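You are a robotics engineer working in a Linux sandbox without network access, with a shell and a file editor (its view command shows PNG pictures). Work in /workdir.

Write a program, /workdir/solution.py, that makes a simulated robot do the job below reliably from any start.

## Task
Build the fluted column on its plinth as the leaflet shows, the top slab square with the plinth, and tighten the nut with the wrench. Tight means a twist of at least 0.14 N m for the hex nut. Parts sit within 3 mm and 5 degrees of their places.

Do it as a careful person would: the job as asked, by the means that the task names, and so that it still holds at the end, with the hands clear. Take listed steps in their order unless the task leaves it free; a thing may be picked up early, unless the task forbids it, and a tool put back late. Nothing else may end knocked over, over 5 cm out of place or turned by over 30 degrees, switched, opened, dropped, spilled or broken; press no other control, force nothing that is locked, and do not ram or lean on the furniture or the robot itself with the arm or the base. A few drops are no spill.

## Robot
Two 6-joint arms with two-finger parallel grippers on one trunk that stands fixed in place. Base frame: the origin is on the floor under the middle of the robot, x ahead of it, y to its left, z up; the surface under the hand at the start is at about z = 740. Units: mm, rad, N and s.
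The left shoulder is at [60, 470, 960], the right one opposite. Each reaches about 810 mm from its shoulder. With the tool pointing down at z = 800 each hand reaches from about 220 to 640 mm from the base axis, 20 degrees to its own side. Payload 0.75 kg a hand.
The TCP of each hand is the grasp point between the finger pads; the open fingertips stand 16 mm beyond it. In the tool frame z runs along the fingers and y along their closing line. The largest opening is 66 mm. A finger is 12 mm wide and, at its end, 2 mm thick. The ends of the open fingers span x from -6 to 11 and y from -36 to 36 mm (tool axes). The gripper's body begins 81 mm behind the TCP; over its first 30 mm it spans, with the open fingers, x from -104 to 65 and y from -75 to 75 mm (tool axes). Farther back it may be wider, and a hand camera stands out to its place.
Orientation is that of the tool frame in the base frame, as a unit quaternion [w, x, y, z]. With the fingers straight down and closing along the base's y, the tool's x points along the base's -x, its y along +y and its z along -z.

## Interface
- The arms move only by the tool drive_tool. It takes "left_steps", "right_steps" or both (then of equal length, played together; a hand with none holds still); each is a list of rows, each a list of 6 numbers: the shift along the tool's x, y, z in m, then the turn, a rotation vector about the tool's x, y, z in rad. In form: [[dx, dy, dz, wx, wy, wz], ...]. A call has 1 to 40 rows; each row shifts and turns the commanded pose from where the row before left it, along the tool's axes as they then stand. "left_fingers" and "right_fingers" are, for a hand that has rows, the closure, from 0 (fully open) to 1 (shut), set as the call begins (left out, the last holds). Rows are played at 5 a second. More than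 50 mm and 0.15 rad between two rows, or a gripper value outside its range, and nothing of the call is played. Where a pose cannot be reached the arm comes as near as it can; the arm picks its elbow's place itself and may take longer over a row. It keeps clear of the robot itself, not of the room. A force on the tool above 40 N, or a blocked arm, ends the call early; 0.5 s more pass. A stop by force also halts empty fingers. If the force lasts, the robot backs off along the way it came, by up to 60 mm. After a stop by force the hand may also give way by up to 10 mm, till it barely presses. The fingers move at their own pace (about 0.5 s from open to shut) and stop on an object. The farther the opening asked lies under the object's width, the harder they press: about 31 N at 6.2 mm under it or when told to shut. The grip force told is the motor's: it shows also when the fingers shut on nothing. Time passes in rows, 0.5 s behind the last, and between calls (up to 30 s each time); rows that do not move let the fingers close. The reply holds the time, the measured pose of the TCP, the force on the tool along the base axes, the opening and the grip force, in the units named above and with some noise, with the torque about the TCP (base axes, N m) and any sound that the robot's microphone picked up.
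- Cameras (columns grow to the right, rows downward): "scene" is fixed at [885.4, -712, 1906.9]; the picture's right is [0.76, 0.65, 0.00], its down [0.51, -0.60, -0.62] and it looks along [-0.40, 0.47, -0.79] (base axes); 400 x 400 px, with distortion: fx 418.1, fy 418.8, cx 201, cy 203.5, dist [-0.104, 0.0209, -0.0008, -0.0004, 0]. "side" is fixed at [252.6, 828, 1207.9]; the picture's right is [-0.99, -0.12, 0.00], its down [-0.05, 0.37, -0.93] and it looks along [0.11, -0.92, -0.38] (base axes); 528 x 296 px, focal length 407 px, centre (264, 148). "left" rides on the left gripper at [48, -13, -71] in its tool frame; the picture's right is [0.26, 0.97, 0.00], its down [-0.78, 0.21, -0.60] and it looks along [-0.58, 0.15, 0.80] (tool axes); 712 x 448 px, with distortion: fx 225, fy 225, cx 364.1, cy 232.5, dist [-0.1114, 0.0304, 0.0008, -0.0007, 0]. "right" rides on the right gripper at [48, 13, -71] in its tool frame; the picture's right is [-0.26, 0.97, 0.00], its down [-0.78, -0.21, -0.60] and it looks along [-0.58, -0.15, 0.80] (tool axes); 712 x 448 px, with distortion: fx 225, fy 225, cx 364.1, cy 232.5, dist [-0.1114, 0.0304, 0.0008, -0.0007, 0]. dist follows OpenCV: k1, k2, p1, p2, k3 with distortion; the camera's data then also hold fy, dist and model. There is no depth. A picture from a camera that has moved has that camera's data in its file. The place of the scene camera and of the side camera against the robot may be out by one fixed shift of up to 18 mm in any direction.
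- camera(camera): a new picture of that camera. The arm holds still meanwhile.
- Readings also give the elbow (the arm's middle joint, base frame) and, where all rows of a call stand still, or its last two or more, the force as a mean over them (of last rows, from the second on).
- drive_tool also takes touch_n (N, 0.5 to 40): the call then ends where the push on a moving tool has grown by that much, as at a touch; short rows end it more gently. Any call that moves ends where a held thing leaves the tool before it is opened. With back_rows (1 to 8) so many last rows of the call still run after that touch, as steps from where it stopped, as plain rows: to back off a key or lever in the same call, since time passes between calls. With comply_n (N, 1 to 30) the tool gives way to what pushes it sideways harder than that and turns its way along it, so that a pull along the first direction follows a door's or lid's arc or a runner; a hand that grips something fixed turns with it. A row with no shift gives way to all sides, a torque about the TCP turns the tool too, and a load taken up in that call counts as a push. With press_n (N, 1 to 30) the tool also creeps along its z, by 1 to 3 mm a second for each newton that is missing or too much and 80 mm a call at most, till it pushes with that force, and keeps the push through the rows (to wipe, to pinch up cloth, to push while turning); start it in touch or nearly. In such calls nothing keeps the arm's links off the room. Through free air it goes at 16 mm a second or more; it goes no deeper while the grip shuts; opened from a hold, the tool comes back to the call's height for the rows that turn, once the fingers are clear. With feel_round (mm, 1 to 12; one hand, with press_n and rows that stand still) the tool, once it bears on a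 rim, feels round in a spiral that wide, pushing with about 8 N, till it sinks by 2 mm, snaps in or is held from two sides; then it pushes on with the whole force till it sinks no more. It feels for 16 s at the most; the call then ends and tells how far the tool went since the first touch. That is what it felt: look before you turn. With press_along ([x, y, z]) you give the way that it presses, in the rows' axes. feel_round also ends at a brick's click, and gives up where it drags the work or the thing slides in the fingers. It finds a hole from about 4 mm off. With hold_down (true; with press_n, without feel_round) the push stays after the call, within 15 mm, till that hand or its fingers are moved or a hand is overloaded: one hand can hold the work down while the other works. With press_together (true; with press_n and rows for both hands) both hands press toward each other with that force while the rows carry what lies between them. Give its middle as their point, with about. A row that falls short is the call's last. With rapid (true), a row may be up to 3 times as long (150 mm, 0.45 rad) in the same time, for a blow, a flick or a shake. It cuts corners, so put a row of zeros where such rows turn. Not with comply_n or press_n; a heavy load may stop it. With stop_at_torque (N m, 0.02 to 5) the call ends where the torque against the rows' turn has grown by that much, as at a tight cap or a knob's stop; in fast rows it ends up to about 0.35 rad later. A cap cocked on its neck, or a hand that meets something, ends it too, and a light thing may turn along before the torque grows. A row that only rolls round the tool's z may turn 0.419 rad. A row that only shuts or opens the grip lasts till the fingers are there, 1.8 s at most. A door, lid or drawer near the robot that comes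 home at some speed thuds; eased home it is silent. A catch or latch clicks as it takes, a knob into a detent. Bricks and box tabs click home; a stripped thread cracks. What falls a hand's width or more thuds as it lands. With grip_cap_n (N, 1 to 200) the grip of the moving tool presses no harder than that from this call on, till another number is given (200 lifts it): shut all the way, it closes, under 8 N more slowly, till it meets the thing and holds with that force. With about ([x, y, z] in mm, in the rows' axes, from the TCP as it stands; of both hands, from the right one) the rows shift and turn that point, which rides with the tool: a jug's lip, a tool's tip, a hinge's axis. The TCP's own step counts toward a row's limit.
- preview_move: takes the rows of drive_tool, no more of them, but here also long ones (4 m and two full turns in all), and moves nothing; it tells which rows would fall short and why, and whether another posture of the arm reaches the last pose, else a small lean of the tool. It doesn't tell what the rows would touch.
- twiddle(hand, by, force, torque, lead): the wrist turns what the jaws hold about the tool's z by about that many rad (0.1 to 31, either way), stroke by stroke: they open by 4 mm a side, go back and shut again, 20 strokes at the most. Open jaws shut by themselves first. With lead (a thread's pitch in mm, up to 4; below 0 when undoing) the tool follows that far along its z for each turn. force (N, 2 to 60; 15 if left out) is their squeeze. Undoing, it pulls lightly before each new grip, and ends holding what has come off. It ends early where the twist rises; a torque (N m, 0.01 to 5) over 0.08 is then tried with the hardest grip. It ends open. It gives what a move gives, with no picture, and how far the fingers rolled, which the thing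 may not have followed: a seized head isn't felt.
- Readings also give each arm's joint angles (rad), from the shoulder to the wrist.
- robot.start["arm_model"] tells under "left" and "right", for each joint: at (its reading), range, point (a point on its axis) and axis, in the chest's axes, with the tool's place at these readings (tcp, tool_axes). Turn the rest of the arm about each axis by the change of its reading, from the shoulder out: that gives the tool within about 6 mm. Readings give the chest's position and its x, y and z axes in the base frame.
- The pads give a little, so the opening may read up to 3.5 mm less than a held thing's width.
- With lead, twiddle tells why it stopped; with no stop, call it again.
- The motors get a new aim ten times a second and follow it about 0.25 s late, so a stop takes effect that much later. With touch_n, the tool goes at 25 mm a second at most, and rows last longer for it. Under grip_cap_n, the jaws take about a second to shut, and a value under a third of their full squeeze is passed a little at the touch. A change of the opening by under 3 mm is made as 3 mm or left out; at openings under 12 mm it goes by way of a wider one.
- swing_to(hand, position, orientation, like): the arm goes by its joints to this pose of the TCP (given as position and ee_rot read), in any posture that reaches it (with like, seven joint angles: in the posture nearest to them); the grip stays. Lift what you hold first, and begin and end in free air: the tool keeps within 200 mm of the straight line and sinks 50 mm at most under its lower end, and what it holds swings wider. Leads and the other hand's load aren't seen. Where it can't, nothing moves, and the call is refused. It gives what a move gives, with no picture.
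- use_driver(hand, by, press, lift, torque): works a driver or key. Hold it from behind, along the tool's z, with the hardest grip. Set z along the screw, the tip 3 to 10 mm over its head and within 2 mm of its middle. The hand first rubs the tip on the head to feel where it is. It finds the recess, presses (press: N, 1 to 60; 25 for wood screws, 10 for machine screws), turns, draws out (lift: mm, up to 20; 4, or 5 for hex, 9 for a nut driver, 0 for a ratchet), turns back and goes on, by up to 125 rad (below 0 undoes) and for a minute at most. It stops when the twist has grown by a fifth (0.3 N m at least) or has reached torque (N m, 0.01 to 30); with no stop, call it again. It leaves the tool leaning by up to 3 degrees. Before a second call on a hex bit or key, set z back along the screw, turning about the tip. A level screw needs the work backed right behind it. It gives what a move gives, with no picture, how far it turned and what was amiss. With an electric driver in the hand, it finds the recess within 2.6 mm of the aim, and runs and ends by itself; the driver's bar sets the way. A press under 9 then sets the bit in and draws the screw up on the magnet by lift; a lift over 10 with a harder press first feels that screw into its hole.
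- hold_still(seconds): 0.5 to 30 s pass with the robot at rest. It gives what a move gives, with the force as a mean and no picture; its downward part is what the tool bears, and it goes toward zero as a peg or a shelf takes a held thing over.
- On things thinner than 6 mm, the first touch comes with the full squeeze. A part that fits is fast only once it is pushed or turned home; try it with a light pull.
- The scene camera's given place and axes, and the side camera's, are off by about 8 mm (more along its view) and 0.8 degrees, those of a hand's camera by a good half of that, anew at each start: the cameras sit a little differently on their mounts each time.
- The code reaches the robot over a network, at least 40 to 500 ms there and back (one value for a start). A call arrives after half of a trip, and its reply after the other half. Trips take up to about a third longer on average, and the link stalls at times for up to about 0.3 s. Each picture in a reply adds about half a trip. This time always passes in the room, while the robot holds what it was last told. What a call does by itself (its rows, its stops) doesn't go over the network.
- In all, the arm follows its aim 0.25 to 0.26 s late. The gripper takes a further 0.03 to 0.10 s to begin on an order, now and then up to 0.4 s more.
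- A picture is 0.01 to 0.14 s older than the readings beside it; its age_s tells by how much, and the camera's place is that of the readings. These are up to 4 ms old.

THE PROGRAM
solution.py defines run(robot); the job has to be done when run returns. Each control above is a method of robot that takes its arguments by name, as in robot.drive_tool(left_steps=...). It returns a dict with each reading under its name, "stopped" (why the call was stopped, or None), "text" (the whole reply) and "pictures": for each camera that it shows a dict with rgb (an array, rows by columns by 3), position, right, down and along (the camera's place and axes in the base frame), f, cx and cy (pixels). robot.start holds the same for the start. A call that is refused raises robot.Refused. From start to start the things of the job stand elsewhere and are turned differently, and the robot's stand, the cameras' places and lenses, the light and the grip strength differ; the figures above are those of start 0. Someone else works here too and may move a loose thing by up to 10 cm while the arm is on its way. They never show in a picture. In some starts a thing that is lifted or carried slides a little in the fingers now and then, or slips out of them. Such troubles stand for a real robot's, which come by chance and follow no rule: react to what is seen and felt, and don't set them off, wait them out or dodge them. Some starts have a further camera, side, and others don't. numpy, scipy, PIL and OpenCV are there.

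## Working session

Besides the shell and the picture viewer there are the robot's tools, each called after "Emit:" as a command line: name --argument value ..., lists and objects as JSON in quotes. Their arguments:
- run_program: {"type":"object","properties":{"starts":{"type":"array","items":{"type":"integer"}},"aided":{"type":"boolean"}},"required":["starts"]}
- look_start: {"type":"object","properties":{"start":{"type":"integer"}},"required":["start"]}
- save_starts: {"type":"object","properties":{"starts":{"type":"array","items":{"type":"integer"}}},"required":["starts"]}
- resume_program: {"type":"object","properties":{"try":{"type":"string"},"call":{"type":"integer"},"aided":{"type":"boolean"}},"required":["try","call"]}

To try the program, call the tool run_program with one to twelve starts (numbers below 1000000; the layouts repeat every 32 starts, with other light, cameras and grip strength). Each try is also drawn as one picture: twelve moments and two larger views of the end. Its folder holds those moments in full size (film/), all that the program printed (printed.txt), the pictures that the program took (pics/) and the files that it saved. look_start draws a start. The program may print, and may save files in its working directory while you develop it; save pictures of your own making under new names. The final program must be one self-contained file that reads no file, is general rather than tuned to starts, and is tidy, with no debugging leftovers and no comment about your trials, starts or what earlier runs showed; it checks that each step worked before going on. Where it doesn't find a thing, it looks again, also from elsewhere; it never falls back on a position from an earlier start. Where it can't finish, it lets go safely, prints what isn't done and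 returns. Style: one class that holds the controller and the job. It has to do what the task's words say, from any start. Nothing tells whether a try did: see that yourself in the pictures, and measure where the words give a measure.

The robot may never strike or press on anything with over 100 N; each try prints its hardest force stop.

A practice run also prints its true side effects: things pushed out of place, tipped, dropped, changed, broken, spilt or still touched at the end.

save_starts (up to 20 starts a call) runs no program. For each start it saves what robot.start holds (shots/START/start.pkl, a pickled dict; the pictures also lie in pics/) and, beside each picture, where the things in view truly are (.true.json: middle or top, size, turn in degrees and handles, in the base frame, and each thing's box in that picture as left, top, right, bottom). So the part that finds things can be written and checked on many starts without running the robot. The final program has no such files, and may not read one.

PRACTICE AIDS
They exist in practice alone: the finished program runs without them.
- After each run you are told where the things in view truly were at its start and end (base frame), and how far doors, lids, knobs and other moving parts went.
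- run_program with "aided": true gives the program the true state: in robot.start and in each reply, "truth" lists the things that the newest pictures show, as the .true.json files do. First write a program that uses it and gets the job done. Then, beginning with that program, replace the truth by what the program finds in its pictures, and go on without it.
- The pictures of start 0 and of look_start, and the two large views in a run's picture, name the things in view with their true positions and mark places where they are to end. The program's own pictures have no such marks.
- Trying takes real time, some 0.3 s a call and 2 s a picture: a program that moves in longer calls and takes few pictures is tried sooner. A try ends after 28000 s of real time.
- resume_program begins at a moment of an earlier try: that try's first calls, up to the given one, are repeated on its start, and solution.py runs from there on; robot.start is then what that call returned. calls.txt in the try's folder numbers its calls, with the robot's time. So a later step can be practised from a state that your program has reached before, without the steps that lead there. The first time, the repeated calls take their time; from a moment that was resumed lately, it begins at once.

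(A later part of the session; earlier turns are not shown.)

```bash
cd /workdir; cat src/55_stock.py src/60_carry.py
```

```text
    # ------------------------------------------------------------ taking stock

    def floors(self, kind, pose):
        """The heights of the table and of whatever lies under a thing at this pose."""
        points = apply(pose, kind.balls[:, :3])
        tops = [self.table]
        for thing in self.standing([part for part in self.parts if part.kind is kind])[2:]:
            if is_level(thing.pose) and distance_to(thing, at_height(points[:, :2], thing.pose[2, 3])).min() < 0:
                tops.append(top_of(thing))
        return np.unique(np.round(tops, 1))

    def credit(self, kind, fit):
        """A fit's score, less something for how deep the thing would lie in the table or in other things."""
        solids = self.standing([part for part in self.parts if part.kind is kind])
        return fit.score + 0.04 * min(clearances(apply(fit.pose, kind.mesh.points), 0.0, solids, 0).min() + 1.5, 0)

    def fit_resting(self, kind, starts, views, blockers, tilt=0.0):
        """The best fit from these poses: lying level on something if the pictures allow it, else as they have it."""
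        mesh, tilt, credit = kind.mesh, max(tilt, min(8 / kind.mesh.radius, 0.3)), functools.partial(self.credit, kind)
        rough = max((fit_on_level(mesh, pose, views, 4, 4, tilt, 0.35, (8, 5, 3), blockers, 7.0) for pose in starts), key=credit)
        free = fit_on_level(mesh, rough.pose, views, 2, 3, tilt, 0.2, (3, 2), blockers)
        poses = sorted((levelled(mesh, free.pose, floor) for floor in self.floors(kind, free.pose)),
                       key=lambda pose: gap(pose, free.pose)[0])
        flat = max((fit_on_level(mesh, pose, views, 2, 0.8, 0.0005, 0.2, (3, 2), blockers)
                    for pose in poses if gap(pose, free.pose)[0] < gap(poses[0], free.pose)[0] + 5), key=credit)
        best = flat if credit(flat) > credit(free) - 0.03 else free
        best.score = credit(best)
        return best

    def find_fixed(self, kind, known):
        """The thing of this kind that stands on the table; None if there is none."""
        fits = []
        for pose in self.survey.shapes(kind, self.table, 2, known):
            views = nearest_views(self.survey.views, apply(pose, kind.mesh.middle), 12)
            fits += [fit_on_level(kind.mesh, twin, views, 6, 3 if kind is PLINTH else 1, 0.0005, 0.1, (10, 6, 3, 2), spacing=6.0)
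                     for twin in twins(kind, pose)]
        best = max(fits, key=lambda fit: fit.score, default=None)
        self.note(kind, fits)
        return Part(kind, best.pose) if best and best.score > SEEN else None

    def find_workplace(self):
        """Finds the plinth, and the leaflet, rack and tool board that the arms have to keep clear of."""
        fixtures = [Part(LEAFLET, pose) for pose in self.survey.shapes(LEAFLET, self.table, 1, least=0.6)]
        plinth = self.find_fixed(PLINTH, fixtures)
        if not plinth:
            raise Trouble("the plinth is not to be seen")
        plinth.pose = plinth.fitted = min(alike(PLINTH, plinth.pose), key=lambda pose: abs(heading(pose)))
        self.table = plinth.pose[2, 3]
        for kind in RACK, BOARD:
            fixtures += filter(None, [self.find_fixed(kind, fixtures + [plinth])])
        self.plinth, self.parts, self.fixtures = plinth, [plinth], fixtures

    def missing(self, kind):
        return (8 if kind is STAVE else 1) - sum(part.kind is kind for part in self.parts)

    def find_loose(self, hints):
        """Adds the missing things that the pictures bear out best, from these hints: a kind and poses to start from."""
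        fits = []
        for kind, starts in hints:
            views = nearest_views(self.survey.views, apply(starts[0], kind.mesh.middle), 9)
            whole = self.fit_resting(kind, starts, views, [])
            tried = [self.fit_resting(kind, [pose], views, self.blockers()) for pose in twins(kind, whole.pose)]
            fit = max(tried, key=lambda fit: fit.score)
            fit.likeness = self.survey.likeness(kind, fit.pose, views)
            fit.score *= min(1.5 * fit.count / (whole.count + 1), 2.5 * fit.likeness, 1)
            fits.append((kind, fit))
            self.note(kind, tried)
        for kind, fit in sorted(fits, key=lambda pair: -pair[1].score):
            taken = clearances(apply(fit.pose, kind.balls[:, :3]), 0.0, self.standing()[2:], 1) < -2.5
            if self.missing(kind) and fit.score > SEEN and taken.mean() < 0.25:
                self.parts.append(Part(kind, fit.pose))

    def note(self, *a):
        pass

    def find_parts(self, last_seen=()):
        """Searches the table for whatever is missing, at one height after another, and where such things last were."""
        leaflet = [thing for thing in self.fixtures if thing.kind is LEAFLET]
        upright = [(part.kind, [part.pose]) for part in last_seen if part.kind is STAVE and part.pose[2, 2] > 0.7]
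        if self.missing(STAVE):
            self.find_loose(upright + [(STAVE, [pose @ rot_z(yaw) for yaw in deg([0, 45, 90, 135])])
                                       for pose in self.survey.posts(self.table, leaflet + self.parts)])
        for kinds, levels in SEARCH:
            for level in levels:
                hints = [(part.kind, [part.pose] + self.askew(part.kind) * int(self.off_axis(part.pose) < 15))
                         for part in last_seen if part.kind in kinds and level == levels[0]]
                for kind in filter(self.missing, kinds):
                    wooden = self.fixtures + [part for part in self.parts if LOOKS[part.kind.name][0] is WOOD]
                    known = wooden if LOOKS[kind.name][0] is WOOD and not level else leaflet
                    hints += [(kind, propped(kind, pose)) for pose in self.survey.shapes(kind, self.table + level, 3 + self.missing(kind), known)]
                self.find_loose([hint for hint in hints if self.missing(hint[0])])

    def still_there(self, part):
        """Whether the pictures leave it likely that a fitted part is in its place."""
        kind = part.kind
        views = nearest_views(self.survey.views, apply(part.pose, kind.mesh.middle), 9)
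        fit = fit_on_level(kind.mesh, part.pose, views, 1.5, 2.0, 0.01, 0.3 if kind is NUT else 0.02, (4, 2), self.blockers([part]))
        fit.likeness = self.survey.likeness(kind, fit.pose, views)
        self.note(kind, [fit])
        return fit.count < 60 or (fit.score > (0.27 if kind in (STAVE, NUT) else 0.47) and fit.likeness > (0.6 if kind is STAVE else 0.12))

    def check_column(self, views):
        """Finds the column again and takes from it, from the top down, the parts that are not surely there; returns them."""
        column, gone = self.column(), []
        fit = fit_on_level(joined([(part.kind.mesh, part.pose) for part in column], self.plinth.pose), self.plinth.pose,
                           nearest_views(views, self.plinth.pose[:3, 3], 12), 1.5, 0.2, 0.0005, 0.02, (6, 3, 2), spacing=6.0)
        if fit.score < 0.25:
            raise Trouble("the plinth is not to be seen")
        change, self.parts = fit.pose @ inv(self.plinth.pose), column
        for part in column:
            part.pose, part.fitted = change @ part.pose, change @ part.fitted
        for kind in LEAFLET_ORDER[:0:-1]:
            gone += [part for part in self.parts if part.kind is kind and not self.still_there(part)]
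            self.parts = [part for part in column if part not in gone]
            if any(part.kind is kind for part in self.parts):
                break
        return gone

    def take_stock(self, views):
        """Finds anew where everything is, from pictures of the whole table."""
        self.survey, last_seen = Survey(views), self.loose() + self.lost
        if self.plinth:
            last_seen += self.check_column(views)
        else:
            self.find_workplace()
        self.find_parts(last_seen)
        for kind in LEAFLET_ORDER[1:]:
            for part in self.loose(kind):
                self.note_if_seated(part)
            if self.loose(kind) or self.missing(kind):
                break
        self.lost = [part for part in last_seen if self.missing(part.kind)]
        self.snug &= any(part.kind is NUT for part in self.column())
        self.survey.forget_pictures()

    def inspect_nut(self, nut):
        """Finds from close by how the nut lies, which the pictures from above are too coarse for."""
        views = self.look_round(apply(nut.pose, NUT.mesh.middle), 90, 3, (40, 70))
        leans = [rot_z(way) @ rot_y(deg(tilt)) @ rot_z(deg(yaw)) @ shift(*-NUT.mesh.middle)
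                 for tilt, count in ((0, 1), (30, 6), (55, 10), (85, 12))
                 for way in np.arange(count) * 2 * np.pi / count for yaw in (0, 30)]
        for attempt in range(2):
            middle = shift(*apply(nut.pose, NUT.mesh.middle))
            fit = self.fit_resting(NUT, [middle @ lean for lean in leans], views, self.blockers([nut]))
            nut.pose = fit.pose
        if fit.score < SEEN:
            raise Trouble("the nut is not where it was expected")
        if nut.pose[2, 2] < 0:
            nut.pose = nut.pose @ shift(*2 * NUT.mesh.middle) @ rot_x(np.pi)
        return fit

    # ------------------------------------------------------------ planning a carry

    def loose(self, kind=None):
        return [part for part in self.parts if (kind is None or part.kind is kind) and part.fitted is None]

    def column(self):
        return [part for part in self.parts if part.fitted is not None]

    def whim(self, kind):
        """Random extra costs for a kind's grasps, so that what went wrong is tried in another way."""
        return self.rng.uniform(0, min(self.setbacks, 3), len(kind.grasps)) + self.rng.uniform(0, min(self.setbacks, 3))

    def round_about(self, part, ignoring=()):
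        """The solids that fingers at a part have to miss.  They may brush what it lies on, but not a ledge beside it."""
        floor, body = apply(part.pose, part.kind.mesh.points)[:, 2].min(), apply(part.pose, part.kind.balls[:, :3])
        ledges = [s for s in self.standing(self.parts) if 2.5 < top_of(s) - floor < 8 and is_level(part.pose) and distance_to(s, body).min() > 0]
        return self.standing([part, *ignoring], sunk=4) + ledges

    def takes(self, part, ignoring=(), besides=()):
        """Stations for taking a part from where it lies; a ring that hangs on the tenons has to rise farther."""
        lift = LIFT * (2 if part.kind in TOP_RINGS and self.off_axis(part.pose) < 20 else 1)
        solids = self.round_about(part, ignoring) + moved(part.kind.solids, part.pose) + list(besides)
        return [Station(hand, part.kind, [shift(z=lift) @ pose, pose], solids, TAKE_PLAY, self.whim(part.kind))
                for hand in SIDE for pose in alike(part.kind, part.pose)]

    def column_to_come(self, kind):
        """The solids of the column as it may stand by the time that a part of this kind is due."""
        return moved([SHAFT] + [CAPITAL] * (kind is not STAVE), self.plinth.pose)

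    def hemmed_in_later(self, part):
        """Whether a part will be much harder to reach once the column stands."""
        own = np.array([hold.cost for hold in part.kind.grasps])
        now, later = (min(*[(costs + own).min() for costs in cheapest(self.takes(part, self.loose(), besides), len(own)).values()], 20)
                      for besides in ([], self.column_to_come(part.kind)))
        return later > max(now + 3.5, 8) and self.off_axis(part.pose) > 65

    def puts(self, part, ways, ignoring=()):
        """Stations for bringing a part along one of these ways, each a list of its poses, an extra cost, and perhaps a hand."""
        solids, balls = self.standing([part, *ignoring], sunk=4), part.kind.balls
        loose = [s for other in self.loose() if other not in (part, *ignoring) for s in moved(other.kind.solids, other.pose)]
        return [Station(hand, part.kind, way, solids, PUT_PLAY, extra) for way, extra, *only in ways for hand in only or SIDE
                if clearances(apply(way[1], balls[:, :3]), balls[:, 3], loose, 9).min() > 4]

    def free_spots(self, part, stance, away):
        """Poses of a part in this stance on bare places, at least that far from the plinth, each with a cost for being cramped or near the edge."""
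        mesh, spots, solids = part.kind.mesh, at_height(SPOTS, self.table), self.standing([part])[1:]
        stance = shift(*-apply(stance, mesh.middle)[:2]) @ stance
        radius = np.linalg.norm(apply(stance, mesh.points)[:, :2], axis=1).max()
        room = np.minimum(clearances(spots + 6 * UP, radius, solids, 90), 0.6 * clearances(spots + 120 * UP, radius, solids, 150))
        margin, height = self.survey.margin(spots), apply(stance, mesh.points)[:, 2].max()
        keep = (room > 22) & (np.linalg.norm(spots - self.plinth.pose[:3, 3], axis=1) > away) & (margin > radius + 20)
        return [(shift(*spot) @ rot_z(yaw) @ stance, cost) for spot, cost in zip(spots[keep], 60 / room[keep] + height / margin[keep])
                for yaw in deg(np.arange(0, 360 / part.kind.turns, 30))]

    def stops(self, part, stance, away, ignoring):
        """For each free spot its cost, and the stations for setting a part down there and for taking it up again."""
        kind = part.kind
        solids = self.standing([part, *ignoring], sunk=4) + self.column_to_come(kind)
        return [(cramped, [Station(hand, kind, [shift(z=LIFT) @ pose] * 2 + [pose], solids + moved(kind.solids, rest), TAKE_PLAY)
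                           for hand in SIDE for pose in alike(kind, rest)])
                for rest, cramped in self.free_spots(part, stance, away)]

    def staged(self, part, takes, puts=None, away=140, ignoring=(), stance=np.eye(4)):
        """The cheapest carry to a bare place, from which another grasp leads on to one of the puts."""
        own = np.array([hold.cost for hold in part.kind.grasps])
        ends = [cheapest(stations, len(own)) for stations in (takes, puts) if stations is not None]
        if not all(np.isfinite(list(end.values())).any() for end in ends):
            return None
        options = [(sum(min((stop.bound + end[stop.hand] + own).min() for stop in stops) for end in ends) + cramped, cramped, stops)
                   for cramped, stops in self.stops(part, stance, away, ignoring)]
        best = None
        for bound, cramped, stops in sorted(options, key=lambda option: option[0])[:60]:
            if bound + 0.7 >= (best.cost if best else np.inf):
                break
            legs = [best_carry(takes, stops, 60)] + ([best_carry(stops, puts, 60)] if puts else [])
            if all(legs) and sum(leg.cost for leg in legs) + cramped < (best.cost if best else np.inf):
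                best = legs[0]
                best.cost, best.staged = sum(leg.cost for leg in legs) + cramped, True
        return best

    def relaid(self, part, takes, ignoring):
        """The carry that lays a lying stave down again in such a way that it can be stood up from there."""
< truncated lines 235-261 >
...    ends = np.array([part.pose[:3, 3]] + [way[-1][:3, 3] for way, *_ in ways[:1]])
        near = sorted((other for other in self.loose() if other is not part),
                      key=lambda other: np.linalg.norm(ends - other.pose[:3, 3] - other.kind.height / 2 * UP, axis=1).min() - other.kind.height)[:5]
        groups = itertools.chain(*(itertools.combinations(near, count) for count in (1, 2)), [near])
        if self.route(part, ways, near, regrip=np.inf):
            return next((group for group in groups if self.route(part, ways, group, regrip=np.inf)), near)
        return []

    # ------------------------------------------------------------ carrying

    def sight(self, view):
        """How far the column so far seems moved in this picture, by what is left of the arm's errors.

        Once the slab is on, the rod's tip has the last word, since the slab has play round the tenons."""
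        column = [(part.kind.mesh, part.pose) for part in self.column()]
        others = [(part.kind.mesh, view.tools[hand] @ part.in_hand) for hand, part in self.held.items() if part]
        others += [(part.kind.mesh, part.pose) for part in self.loose() if part.in_hand is None]
        pivot = self.on_plinth(np.clip(view.eye[2] - TABLE - 100, 0, ROD_TOP))
        fit = fit_pose(joined(column, pivot), pivot, [view], [1.5, 1.5, 1.0, 0.002, 0.002, 0.003], (7, 4, 2.5), others)
        if fit.score < 0.3 or fit.count < 40:
            return np.eye(4)
        change = fit.pose @ inv(pivot)
        if any(part.kind is SLAB for part in self.column()):
            others += [(part.kind.mesh, change @ part.pose) for part in self.column() if part.kind in (SLAB, STRAP, NUT)]
            tip = fit_pose(ROD_TIP, change @ self.plinth.pose, [view], [0.8, 0.8, 0.1, 0, 0, 0], (4, 2.5), others, spacing=1.2)
            if tip.score > 0.45 and tip.count > 15:
                return tip.pose @ inv(self.plinth.pose)
        return change

    def aligned(self, view, seeming=np.eye(4)):
        """The view, moved so that the column appears in its place, or displaced by so much."""
        view.move(seeming @ inv(self.sight(view)))
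        return view

    def check(self, part, views, slack, depth):
        """Fits a part's pose to close pictures, which have to show it within about so many mm across and in height, if it is in sight."""
        mesh = part.kind.mesh
        across = np.linalg.norm(((mesh.points - mesh.middle) @ part.pose[:2, :3].T), axis=1).max()
        fit, whole = (fit_on_level(mesh, part.pose, views, slack, depth, 0.001 if is_level(part.pose) else 1.5 / mesh.radius,
                                   0.02 + 0.6 * slack / across, reaches, blockers)
                      for reaches, blockers in (((10, 5, 3), self.blockers([part])), ((3,), [])))
        if fit.score > SEEN:
            part.pose = fit.pose @ (rot_z(heading(inv(fit.pose) @ part.pose)) if part.kind.turns == ROUND else np.eye(4))
        elif fit.count > 0.4 * whole.count:
            raise Trouble(f"the {part.kind.name} is not where it was expected")
        return fit

    def take(self, part, carry):
        """Picks the part up after two close looks at it; with a lift below zero, the fingers only press on it."""
        hand, hold = carry.hand, carry.grasp
        self.park(OTHER[hand])
        self.fingers(hand, hold.width + 2 * carry.play)
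        part.pose = carry.start
        self.travel(hand, inverse(hand, part.pose @ hold.tool @ shift(z=-BACK_OFF)))
        views = [self.picture(hand)]
        self.check(part, views, 2.0, 0.7)
        self.slide(hand, part.pose @ hold.tool @ shift(z=-18), rest=2)
        views.append(self.picture(hand))
        self.check(part, views, 1.2, 1.5)
        T = part.pose @ hold.tool
        self.slide(hand, T, speed=4, rest=1)
        self.settle(hand, T, shift(*TIP), [1.2, 0.9, 0.9, 1.5, 2, 1.5], tries=4, learn=False)
        if carry.lift > 0:
            self.fingers(hand, 0, rest=2)
            if not (hold.width - 4.5 if carry.lift > 10 else 4) < self.width(hand) < hold.width + 4:
                raise Trouble(f"the {part.kind.name} is not between the fingers")
        part.in_hand = inv(self.tool(hand)) @ part.pose
        part.in_hand[1, 3] -= apply(part.in_hand @ hold.tool, TIP)[1]
        part.fitted, self.held[hand] = None, part
        if part.kind is SPANNER and self.spanner_home is None:
            self.spanner_home = part.pose
        self.withdraw(hand, shift(z=carry.lift) @ self.tool(hand))

    def gauge(self, hand, within=0.8):
        """Finds how the load sits in the fingers and how the hand stands to the column.

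        The other hand looks too if it is watching, or if the load has slid and the own camera leaves doubt."""
        part, views = self.held[hand], [self.picture(hand)]
        mesh, expected, others = part.kind.mesh, part.in_hand, self.blockers()
        pivot = inv(expected) @ shift(*TIP)
        loosely = spread_about(pivot, [1.5, 0.7, 2.0, 0.06, 0.06, 0.06])
        slid = [expected @ pivot @ twist_pose(step * sign) @ inv(pivot) for step in np.diag([0, 0, 5, 0.15, 0.15, 0.15])[2:] for sign in (-1, 1)]
        firm = fit_pose(mesh, expected, views, spread_about(pivot, [0.6, 0.5, 0.6, 0.025, 0.004, 0.025]), (8, 4, 3), others, carrier=hand)
        fit = best_fit(mesh, [expected] + slid, views, loosely, others, hand)
        fit = firm if firm.score > 0.45 and firm.support > 0.93 * fit.support else fit
        part.in_hand = fit.pose
        self.local = self.sight(views[0])
        for attempt in range(1 if self.watcher else 2):
            if not self.watcher and (fit is firm or (fit.score > 0.45 and fit.doubt[:2].max() < within)):
                break
            if self.watcher or self.face(OTHER[hand], apply(self.tool(hand) @ fit.pose, mesh.middle * 0.5), 130 + mesh.radius / 2,
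                                         unlike=[view.eye for view in views]):
                views.append(self.aligned(self.picture(OTHER[hand]), self.local))
                fit = best_fit(mesh, [fit.pose, expected] + slid, views, loosely, others, hand)
                part.in_hand = fit.pose
        if fit.score < 0.3:
            part.in_hand = expected
            raise Trouble(f"the {part.kind.name} is not to be seen in the hand")
        if part.kind.turns == ROUND:
            part.in_hand = part.in_hand @ rot_z(heading(inv(part.in_hand) @ expected))
        if self.watcher:
            pose = views[0].tools[hand] @ part.in_hand
            seen = fit_pose(mesh, pose, views[1:], [0.7, 0.7, 0.7, 0.003, 0.003, 0.003], (4, 2.5), others)
            if seen.score > 0.45 and seen.count > 20:
                self.local = pose @ inv(seen.pose) @ self.local
        return fit

    def watch(self, hand, poses, elevation):
        """Posts the other hand where it sees the load from another side, clear of it at these poses, and gauges the load."""
        part = self.held[hand]
        tools = [pose @ inv(part.in_hand) for pose in poses]
        Q = inverse(hand, np.array(tools + [tools[-1] @ shift(z=-BACK_OFF)]))
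        keep_off = [s for q in Q[~np.isnan(Q).any(1)] for s in arm_solids(hand, q, self.width(hand) + 8)]
        keep_off += [s for pose in poses for s in moved(part.kind.solids, pose)]
        point = poses[-1][:3, 3] + (part.kind.height + 6 if part.kind in TOP_RINGS else 4) * UP
        if self.face(OTHER[hand], point, 105 + part.kind.mesh.radius / 3, elevation=elevation, keep_off=keep_off,
                     unlike=[(tools[-1] @ MOUNT[hand])[:3, 3]]):
            self.watcher = OTHER[hand]
        self.gauge(hand)

    def guide(self, hand, poses, allowed, speed=5.0, tries=10, touching=False):
        """Brings the load straight through these poses; returns what is still amiss at the last, in its own axes."""
        part = self.held[hand]
        way = [self.local @ pose @ inv(part.in_hand) for pose in poses]
        self.slide(hand, *way, speed=speed, rest=1, learn=not touching)
        return self.settle(hand, way[-1], part.in_hand, allowed, tries, learn=not touching)

    def load_pose(self, hand):
        return inv(self.local) @ self.tool(hand) @ self.held[hand].in_hand

    def convey(self, hand, way):
        """Takes the load to the second pose of its way and finds how it sits in the hand."""
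        tool = inv(self.held[hand].in_hand)
        self.travel(hand, inverse(hand, way[0] @ tool))
        if gap(*way[:2])[0] > 1:
            self.slide(hand, way[1] @ tool, speed=14, rest=2)
        self.gauge(hand)

    def let_go(self, hand, resting, mishaps=()):
        """Opens the fingers a little, backs them off the load, and finds where it has come to rest: as meant, or near a mishap."""
        part, released = self.held[hand], self.load_pose(hand)
        part.pose, part.in_hand, self.held[hand] = resting, None, None
        self.trail[hand] = [self.tool(hand) @ shift(z=-BACK_OFF)]
        self.fingers(hand, self.width(hand) + 2 * PUT_PLAY + 2, rest=3)
        self.withdraw(hand, rest=2)
        views = [self.aligned(self.picture(eye)) for eye in (hand, self.watcher) if eye]
        starts = [between(resting, released, share) for share in np.linspace(0, 1, int(gap(resting, released)[0] / 6) + 2)]
        fit = best_fit(part.kind.mesh, starts + list(mishaps), views, [1.2, 1.2, 1.5, 0.02, 0.02, 0.04], self.blockers([part]))
        if fit.score < SEEN:
            raise Trouble(f"the {part.kind.name} did not stay where it was put")
        part.pose = fit.pose

    def lower(self, hand, resting):
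        self.local = np.eye(4)
        self.guide(hand, [shift(z=6) @ resting], [3, 3, 1.5, 0.5, 0.5, 3], tries=5)
        self.guide(hand, [resting], [3, 3, 1.2, 0.8, 0.8, 3], speed=2, tries=0, touching=True)
        self.let_go(hand, resting)

    def set_down(self, hand, way):
        self.convey(hand, way)
        self.lower(hand, way[-1])

    def unload(self, hand):
        """Sets the load down in the grasp that it has: the spanner where it was first found, else on a bare place if there is one."""
        part = self.held[hand]
        as_held = Record(grasps=[Record(tool=inv(part.in_hand), width=self.width(hand))])
        places = self.free_spots(part, np.eye(4), 140) + self.free_spots(part, levelled(part.kind.mesh, part.pose, 0), 140)
        solids = self.standing(sunk=4)
        stations = [Station(hand, as_held, [shift(z=LIFT) @ pose] * 2 + [pose], solids, PUT_PLAY, extra)
                    for pose, extra in places + [(self.spanner_home, -20) if part.kind is SPANNER else (part.pose, 20)]]
        for station in sorted(stations, key=lambda station: station.bound[0])[:80]:
            if np.isfinite(station.bound[0]) and np.isfinite(station.cost(0)):
                self.travel(hand, inverse(hand, station.way[0] @ inv(part.in_hand)))
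                with suppress(Trouble):
                    self.gauge(hand)
                return self.lower(hand, station.way[-1])
        raise Trouble(f"there is no place to set the {part.kind.name} down")

    def set_aside(self, group):
        """Carries one of these parts to a bare place; False if none of them can be carried."""
        for part in group:
            carry = None if self.burdens(part) else self.route(part, [])
            if carry:
                self.take(part, carry)
                self.set_down(carry.hand, carry.way)
                return True
        return False

    def drags(self, part, pose):
        """Straight ways, as shifts, that take a part from this pose to where there is more room, each with a cost."""
        balls, mesh, drags = part.kind.balls, part.kind.mesh, []
        lowest = apply(pose, mesh.points)[:, 2].min()
        around = [s for s in self.standing([part]) if top_of(s) > lowest + 3.5]
        for step, length in itertools.product(circle(1, 16), (25, 50, 90)):
            way = [shift(*step * length * share) for share in np.linspace(0, 1, 6)]
            room = np.array([clearances(apply(T @ pose, balls[:, :3]), balls[:, 3], around, 60).min() for T in way])
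            middle = apply(way[-1] @ pose, mesh.middle)
            if room.min() > min(room[0], 5) - 0.5 and room[-1] > 12 and self.survey.margin(middle) > mesh.radius:
                far = min(np.linalg.norm((middle - shoulder)[:2]) for shoulder in SHOULDER.values())
                drags.append((way, 60 / room[-1] + 300 / max(clearances(middle + 120 * UP, 0.0, around, 110), 1) + length / 50
                              + max(far - 550, 0) / 15 + max(-room[0] - 2, 0)))
        return drags

    def tug_clear(self, part):
        """Drags a part that is hemmed in, by whatever of it the fingers can reach, to where there is more room."""
        solids, options = self.round_about(part), []
        for pose, holds, hand in itertools.product(alike(part.kind, part.pose), getattr(part.kind, "tugs", []), SIDE):
            takes = [Station(hand, holds, [shift(z=holds.lift) @ pose, pose], solids, 3.0, self.whim(holds))]
            if np.isfinite(cheapest(takes, len(holds.grasps))[hand]).any():
                puts = [Station(hand, holds, [T @ pose for T in way], solids, 3.0, cost) for way, cost in self.drags(part, pose @ holds.swing)]
                options += [(carry, holds.swing) for carry in [best_carry(takes, puts)] if carry]
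        if not options:
            raise Trouble(f"there is no way to carry the {part.kind.name}")
        carry, swing = min(options, key=lambda option: option[0].cost)
        self.take(part, carry)
        hand, start = carry.hand, part.pose
        self.slide(hand, shift(*(carry.way[-1] - carry.start)[:3, 3]) @ shift(z=carry.lift) @ start @ inv(part.in_hand), speed=5, rest=2, learn=False)
        self.local = np.eye(4)
        gone, tip = (self.load_pose(hand) - start)[:2, 3], shift(*apply(self.tool(hand), TIP))
        resting = shift(*gone) @ start @ swing
        self.let_go(hand, resting, [tip @ rot_z(turn) @ inv(tip) @ resting for turn in deg([-50, -37, -25, -12, 12, 25, 37, 50])]
                    + [shift(*-gone * share) @ resting for share in np.linspace(0, 1, 12)])

    def bring(self, part, ways):
        """Fetches a part onto one of these ways, or else to a bare place; clears the way or changes the grasp where need be."""
        regrip = 1.5
        for attempt in range(7):
            if part.kind is NUT:
                self.inspect_nut(part)
            burdens = self.burdens(part)
            carry = None if burdens else self.route(part, ways, regrip=regrip)
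            if not carry:
                if not self.set_aside(burdens or self.in_the_way(part, ways)):
                    self.tug_clear(burdens[0] if burdens else part)
                continue
            self.take(part, carry)
            if not carry.staged:
                self.convey(carry.hand, carry.way)
                return carry
            self.set_down(carry.hand, carry.way)
            if not ways:
                return carry
            regrip += 5
        raise Trouble(f"the {part.kind.name} could not be fetched")
```

```bash
cd /workdir; sed -n 72,170p src/50_ctrl.py; echo ......; sed -n 80,115p src/60_carry.py
```

```text
    room = TENON_TOP - SEATS[kind.name][0][2, 3] - 2
    tilt = min(deg(steepest), np.arcsin(room / max(kind.outer + hinge, room)))
    return shift(*circle(push, 1, deg(toward))[0]) @ low @ shift(hinge) @ rot_y(-tilt) @ shift(-hinge) @ inv(low)


def dipping(kind, mirrored=False):
    """The poses through which a top ring goes over the tenons, the first of them clear above."""
    poses = [dipped(kind, *((360 - stop, 360 - start, -toward, push) if mirrored else (start, stop, toward, push)))
             for start, stop, toward, push in (STRAIGHT if kind is SLAB else ROLLING)]
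    return [shift(z=4 - apply(poses[0], kind.mesh.points)[:, 2].min()) @ poses[0]] + poses


def rows_along(start, poses):
    """Rows through these poses, and where they end.  The robot reads four decimals, so each row mends the last."""
    rows = []
    for T in poses:
        rows.append(np.round(pose_twist(inv(start) @ T) / ROW_UNITS, 4).tolist())
        start = start @ twist_pose(rows[-1] * ROW_UNITS)
    return rows, start


class ColumnBuilder:
    """Moves the two arms, looks through their cameras and builds the column."""

    def __init__(self, robot):
        self.robot = robot
        self.reply = robot.start
        self.rng = np.random.default_rng(0)
        self.errors = {hand: np.zeros(len(ERROR_PRIOR)) for hand in SIDE}
        STAND.update(NOMINAL)
        self.command = {hand: self.read_joints(hand) for hand in SIDE}
        self.aim = {hand: forward(hand, self.command[hand]) for hand in SIDE}
        self.adrift = {hand: True for hand in SIDE}
        self.lag = {hand: np.zeros((2, 6)) for hand in SIDE}
        self.rising = {hand: np.zeros(6, bool) for hand in SIDE}
        self.held = {hand: None for hand in SIDE}
        self.trail = {hand: [] for hand in SIDE}
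        self.setbacks, self.calibrated, self.in_doubt = 0, False, True
        self.parts, self.lost, self.fixtures, self.table = [], [], [Part(UNSEEN, np.eye(4))], TABLE
        self.survey = self.plinth = self.spanner_home = self.watcher = None
        self.local = np.eye(4)
        self.snug, self.turned, self.tight = False, 0.0, False

    # ------------------------------------------------------------ readings

    def read_joints(self, hand):
        """The motors' angles, from the joint readings and the finer reading of the tool's pose."""
        q = np.delete(np.array(self.reply[hand + "_joint angles"], float), 2)
        w, x, y, z = self.reply[hand + "_ee_rot"]
        T = forward(hand, q, NOMINAL[hand])
        miss = np.r_[self.reply[hand + "_position"] - T[:3, 3],
                     (Rotation.from_quat([x, y, z, w]) * Rotation.from_matrix(T[:3, :3].T)).as_rotvec()]
        weight = np.array([10, 10, 10, 1500, 1500, 1500.0])
        J = jacobian(hand, q) * weight[:, None]
        return q + np.linalg.solve(J.T @ J + 1200.0 ** 2 * np.eye(6), J.T @ (miss * weight))

    def joints(self, hand):
        return self.read_joints(hand) + self.errors[hand][:6]

    def tool(self, hand):
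        return forward(hand, self.joints(hand))

    def width(self, hand):
        return float(self.reply[hand + "_width"])

    # ------------------------------------------------------------ motion

    def rest_error(self, hand, q, rising):
        """Where a joint comes to rest against its command, after rising or falling to q."""
        forearm = np.sin(q[1] + q[2])
        lever = 0.42 * np.sin(q[1] + 0.196) + 0.3 * forearm
        down = deg([0.12, 4.83 * lever - 0.13, 0.86 * forearm, 0.27, 0.26, 0.14]) + self.lag[hand][0]
        up = deg([-0.2, 1.37 * lever - 0.48, 0.48 * forearm - 0.44, -0.21, -0.16, -0.22]) + self.lag[hand][1]
        return np.where(rising, up, down)

    def play(self, hand, commands, rest=0, **options):
        """Plays commanded joint angles, in shorter rows where they lie far apart, then so many rows of rest."""
        poses = []
        for last, q in zip([self.command[hand], *commands], commands):
            length, angle = gap(forward(hand, last), forward(hand, q))
            count = int(max(length / 46, angle / 0.14, np.abs(q - last).max() / 0.3)) + 1
            poses += [forward(hand, step) for step in np.linspace(last, q, count + 1)[1:]]
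        rows, self.aim[hand] = rows_along(self.aim[hand], poses)
        rows += [STILL] * rest
        for first in range(0, len(rows), 40):
            try:
                self.reply = self.robot.drive_tool(**{hand + "_steps": rows[first:first + 40]}, **options)
                hitch = self.reply["stopped"] or next((key for key in self.reply if "out of reach" in key), None)
            except self.robot.Refused as refusal:
                hitch = str(refusal)
            if hitch:
                self.command[hand], self.adrift[hand] = self.read_joints(hand), True
                raise Trouble(f"the {hand} arm was stopped: {hitch}")
        if len(commands):
            self.command[hand] = commands[-1]

    def commands_for(self, hand, path):
        """Commands under which the joints, with their friction, pass through these true angles."""
        commands, last, command = [], self.joints(hand), self.command[hand]
......
        return best

    def relaid(self, part, takes, ignoring):
        """The carry that lays a lying stave down again in such a way that it can be stood up from there."""
        upright = [stop for cramped, stops in self.stops(part, np.eye(4), 140, ignoring)[::7] for stop in stops]
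        return self.staged(part, takes, upright, 140, ignoring, levelled(STAVE.mesh, part.pose, 0))

    def route(self, part, ways, ignoring=(), regrip=1.5):
        """The next carry that gets a part onto one of these ways, or nearer to that; None if there is none.

        Without ways, the part is to go to a bare place."""
        takes = self.takes(part, ignoring)
        puts = self.puts(part, ways, ignoring) if ways else None
        direct = best_carry(takes, puts or [])
        if puts == [] or (direct and direct.cost < AWKWARD + regrip):
            return direct
        staged = self.staged(part, takes, puts, 140 if ways else 240, ignoring)
        if not direct and part.kind is STAVE and part.pose[2, 2] < 0.7 and (not staged or staged.cost > 3 * AWKWARD + regrip):
            return self.relaid(part, takes, ignoring) or staged
        return staged if staged and (not direct or staged.cost + regrip < direct.cost) else direct

    def burdens(self, part):
        """The loose parts that lie on this one."""
        raised = [s for z in range(6, 25, 4) for s in moved(part.kind.solids, shift(z=z) @ part.pose)]
        return [other for other in self.loose()
                if other is not part and clearances(apply(other.pose, other.kind.balls[:, :3]), 0.0, raised, 3).min() < 2.5
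                and apply(other.pose, other.kind.mesh.middle)[2] > apply(part.pose, part.kind.mesh.middle)[2] - 3]

    def in_the_way(self, part, ways):
        """The loose parts that have to go before this one can be carried; none if that would not help."""
        ends = np.array([part.pose[:3, 3]] + [way[-1][:3, 3] for way, *_ in ways[:1]])
        near = sorted((other for other in self.loose() if other is not part),
                      key=lambda other: np.linalg.norm(ends - other.pose[:3, 3] - other.kind.height / 2 * UP, axis=1).min() - other.kind.height)[:5]
        groups = itertools.chain(*(itertools.combinations(near, count) for count in (1, 2)), [near])
        if self.route(part, ways, near, regrip=np.inf):
            return next((group for group in groups if self.route(part, ways, group, regrip=np.inf)), near)
```

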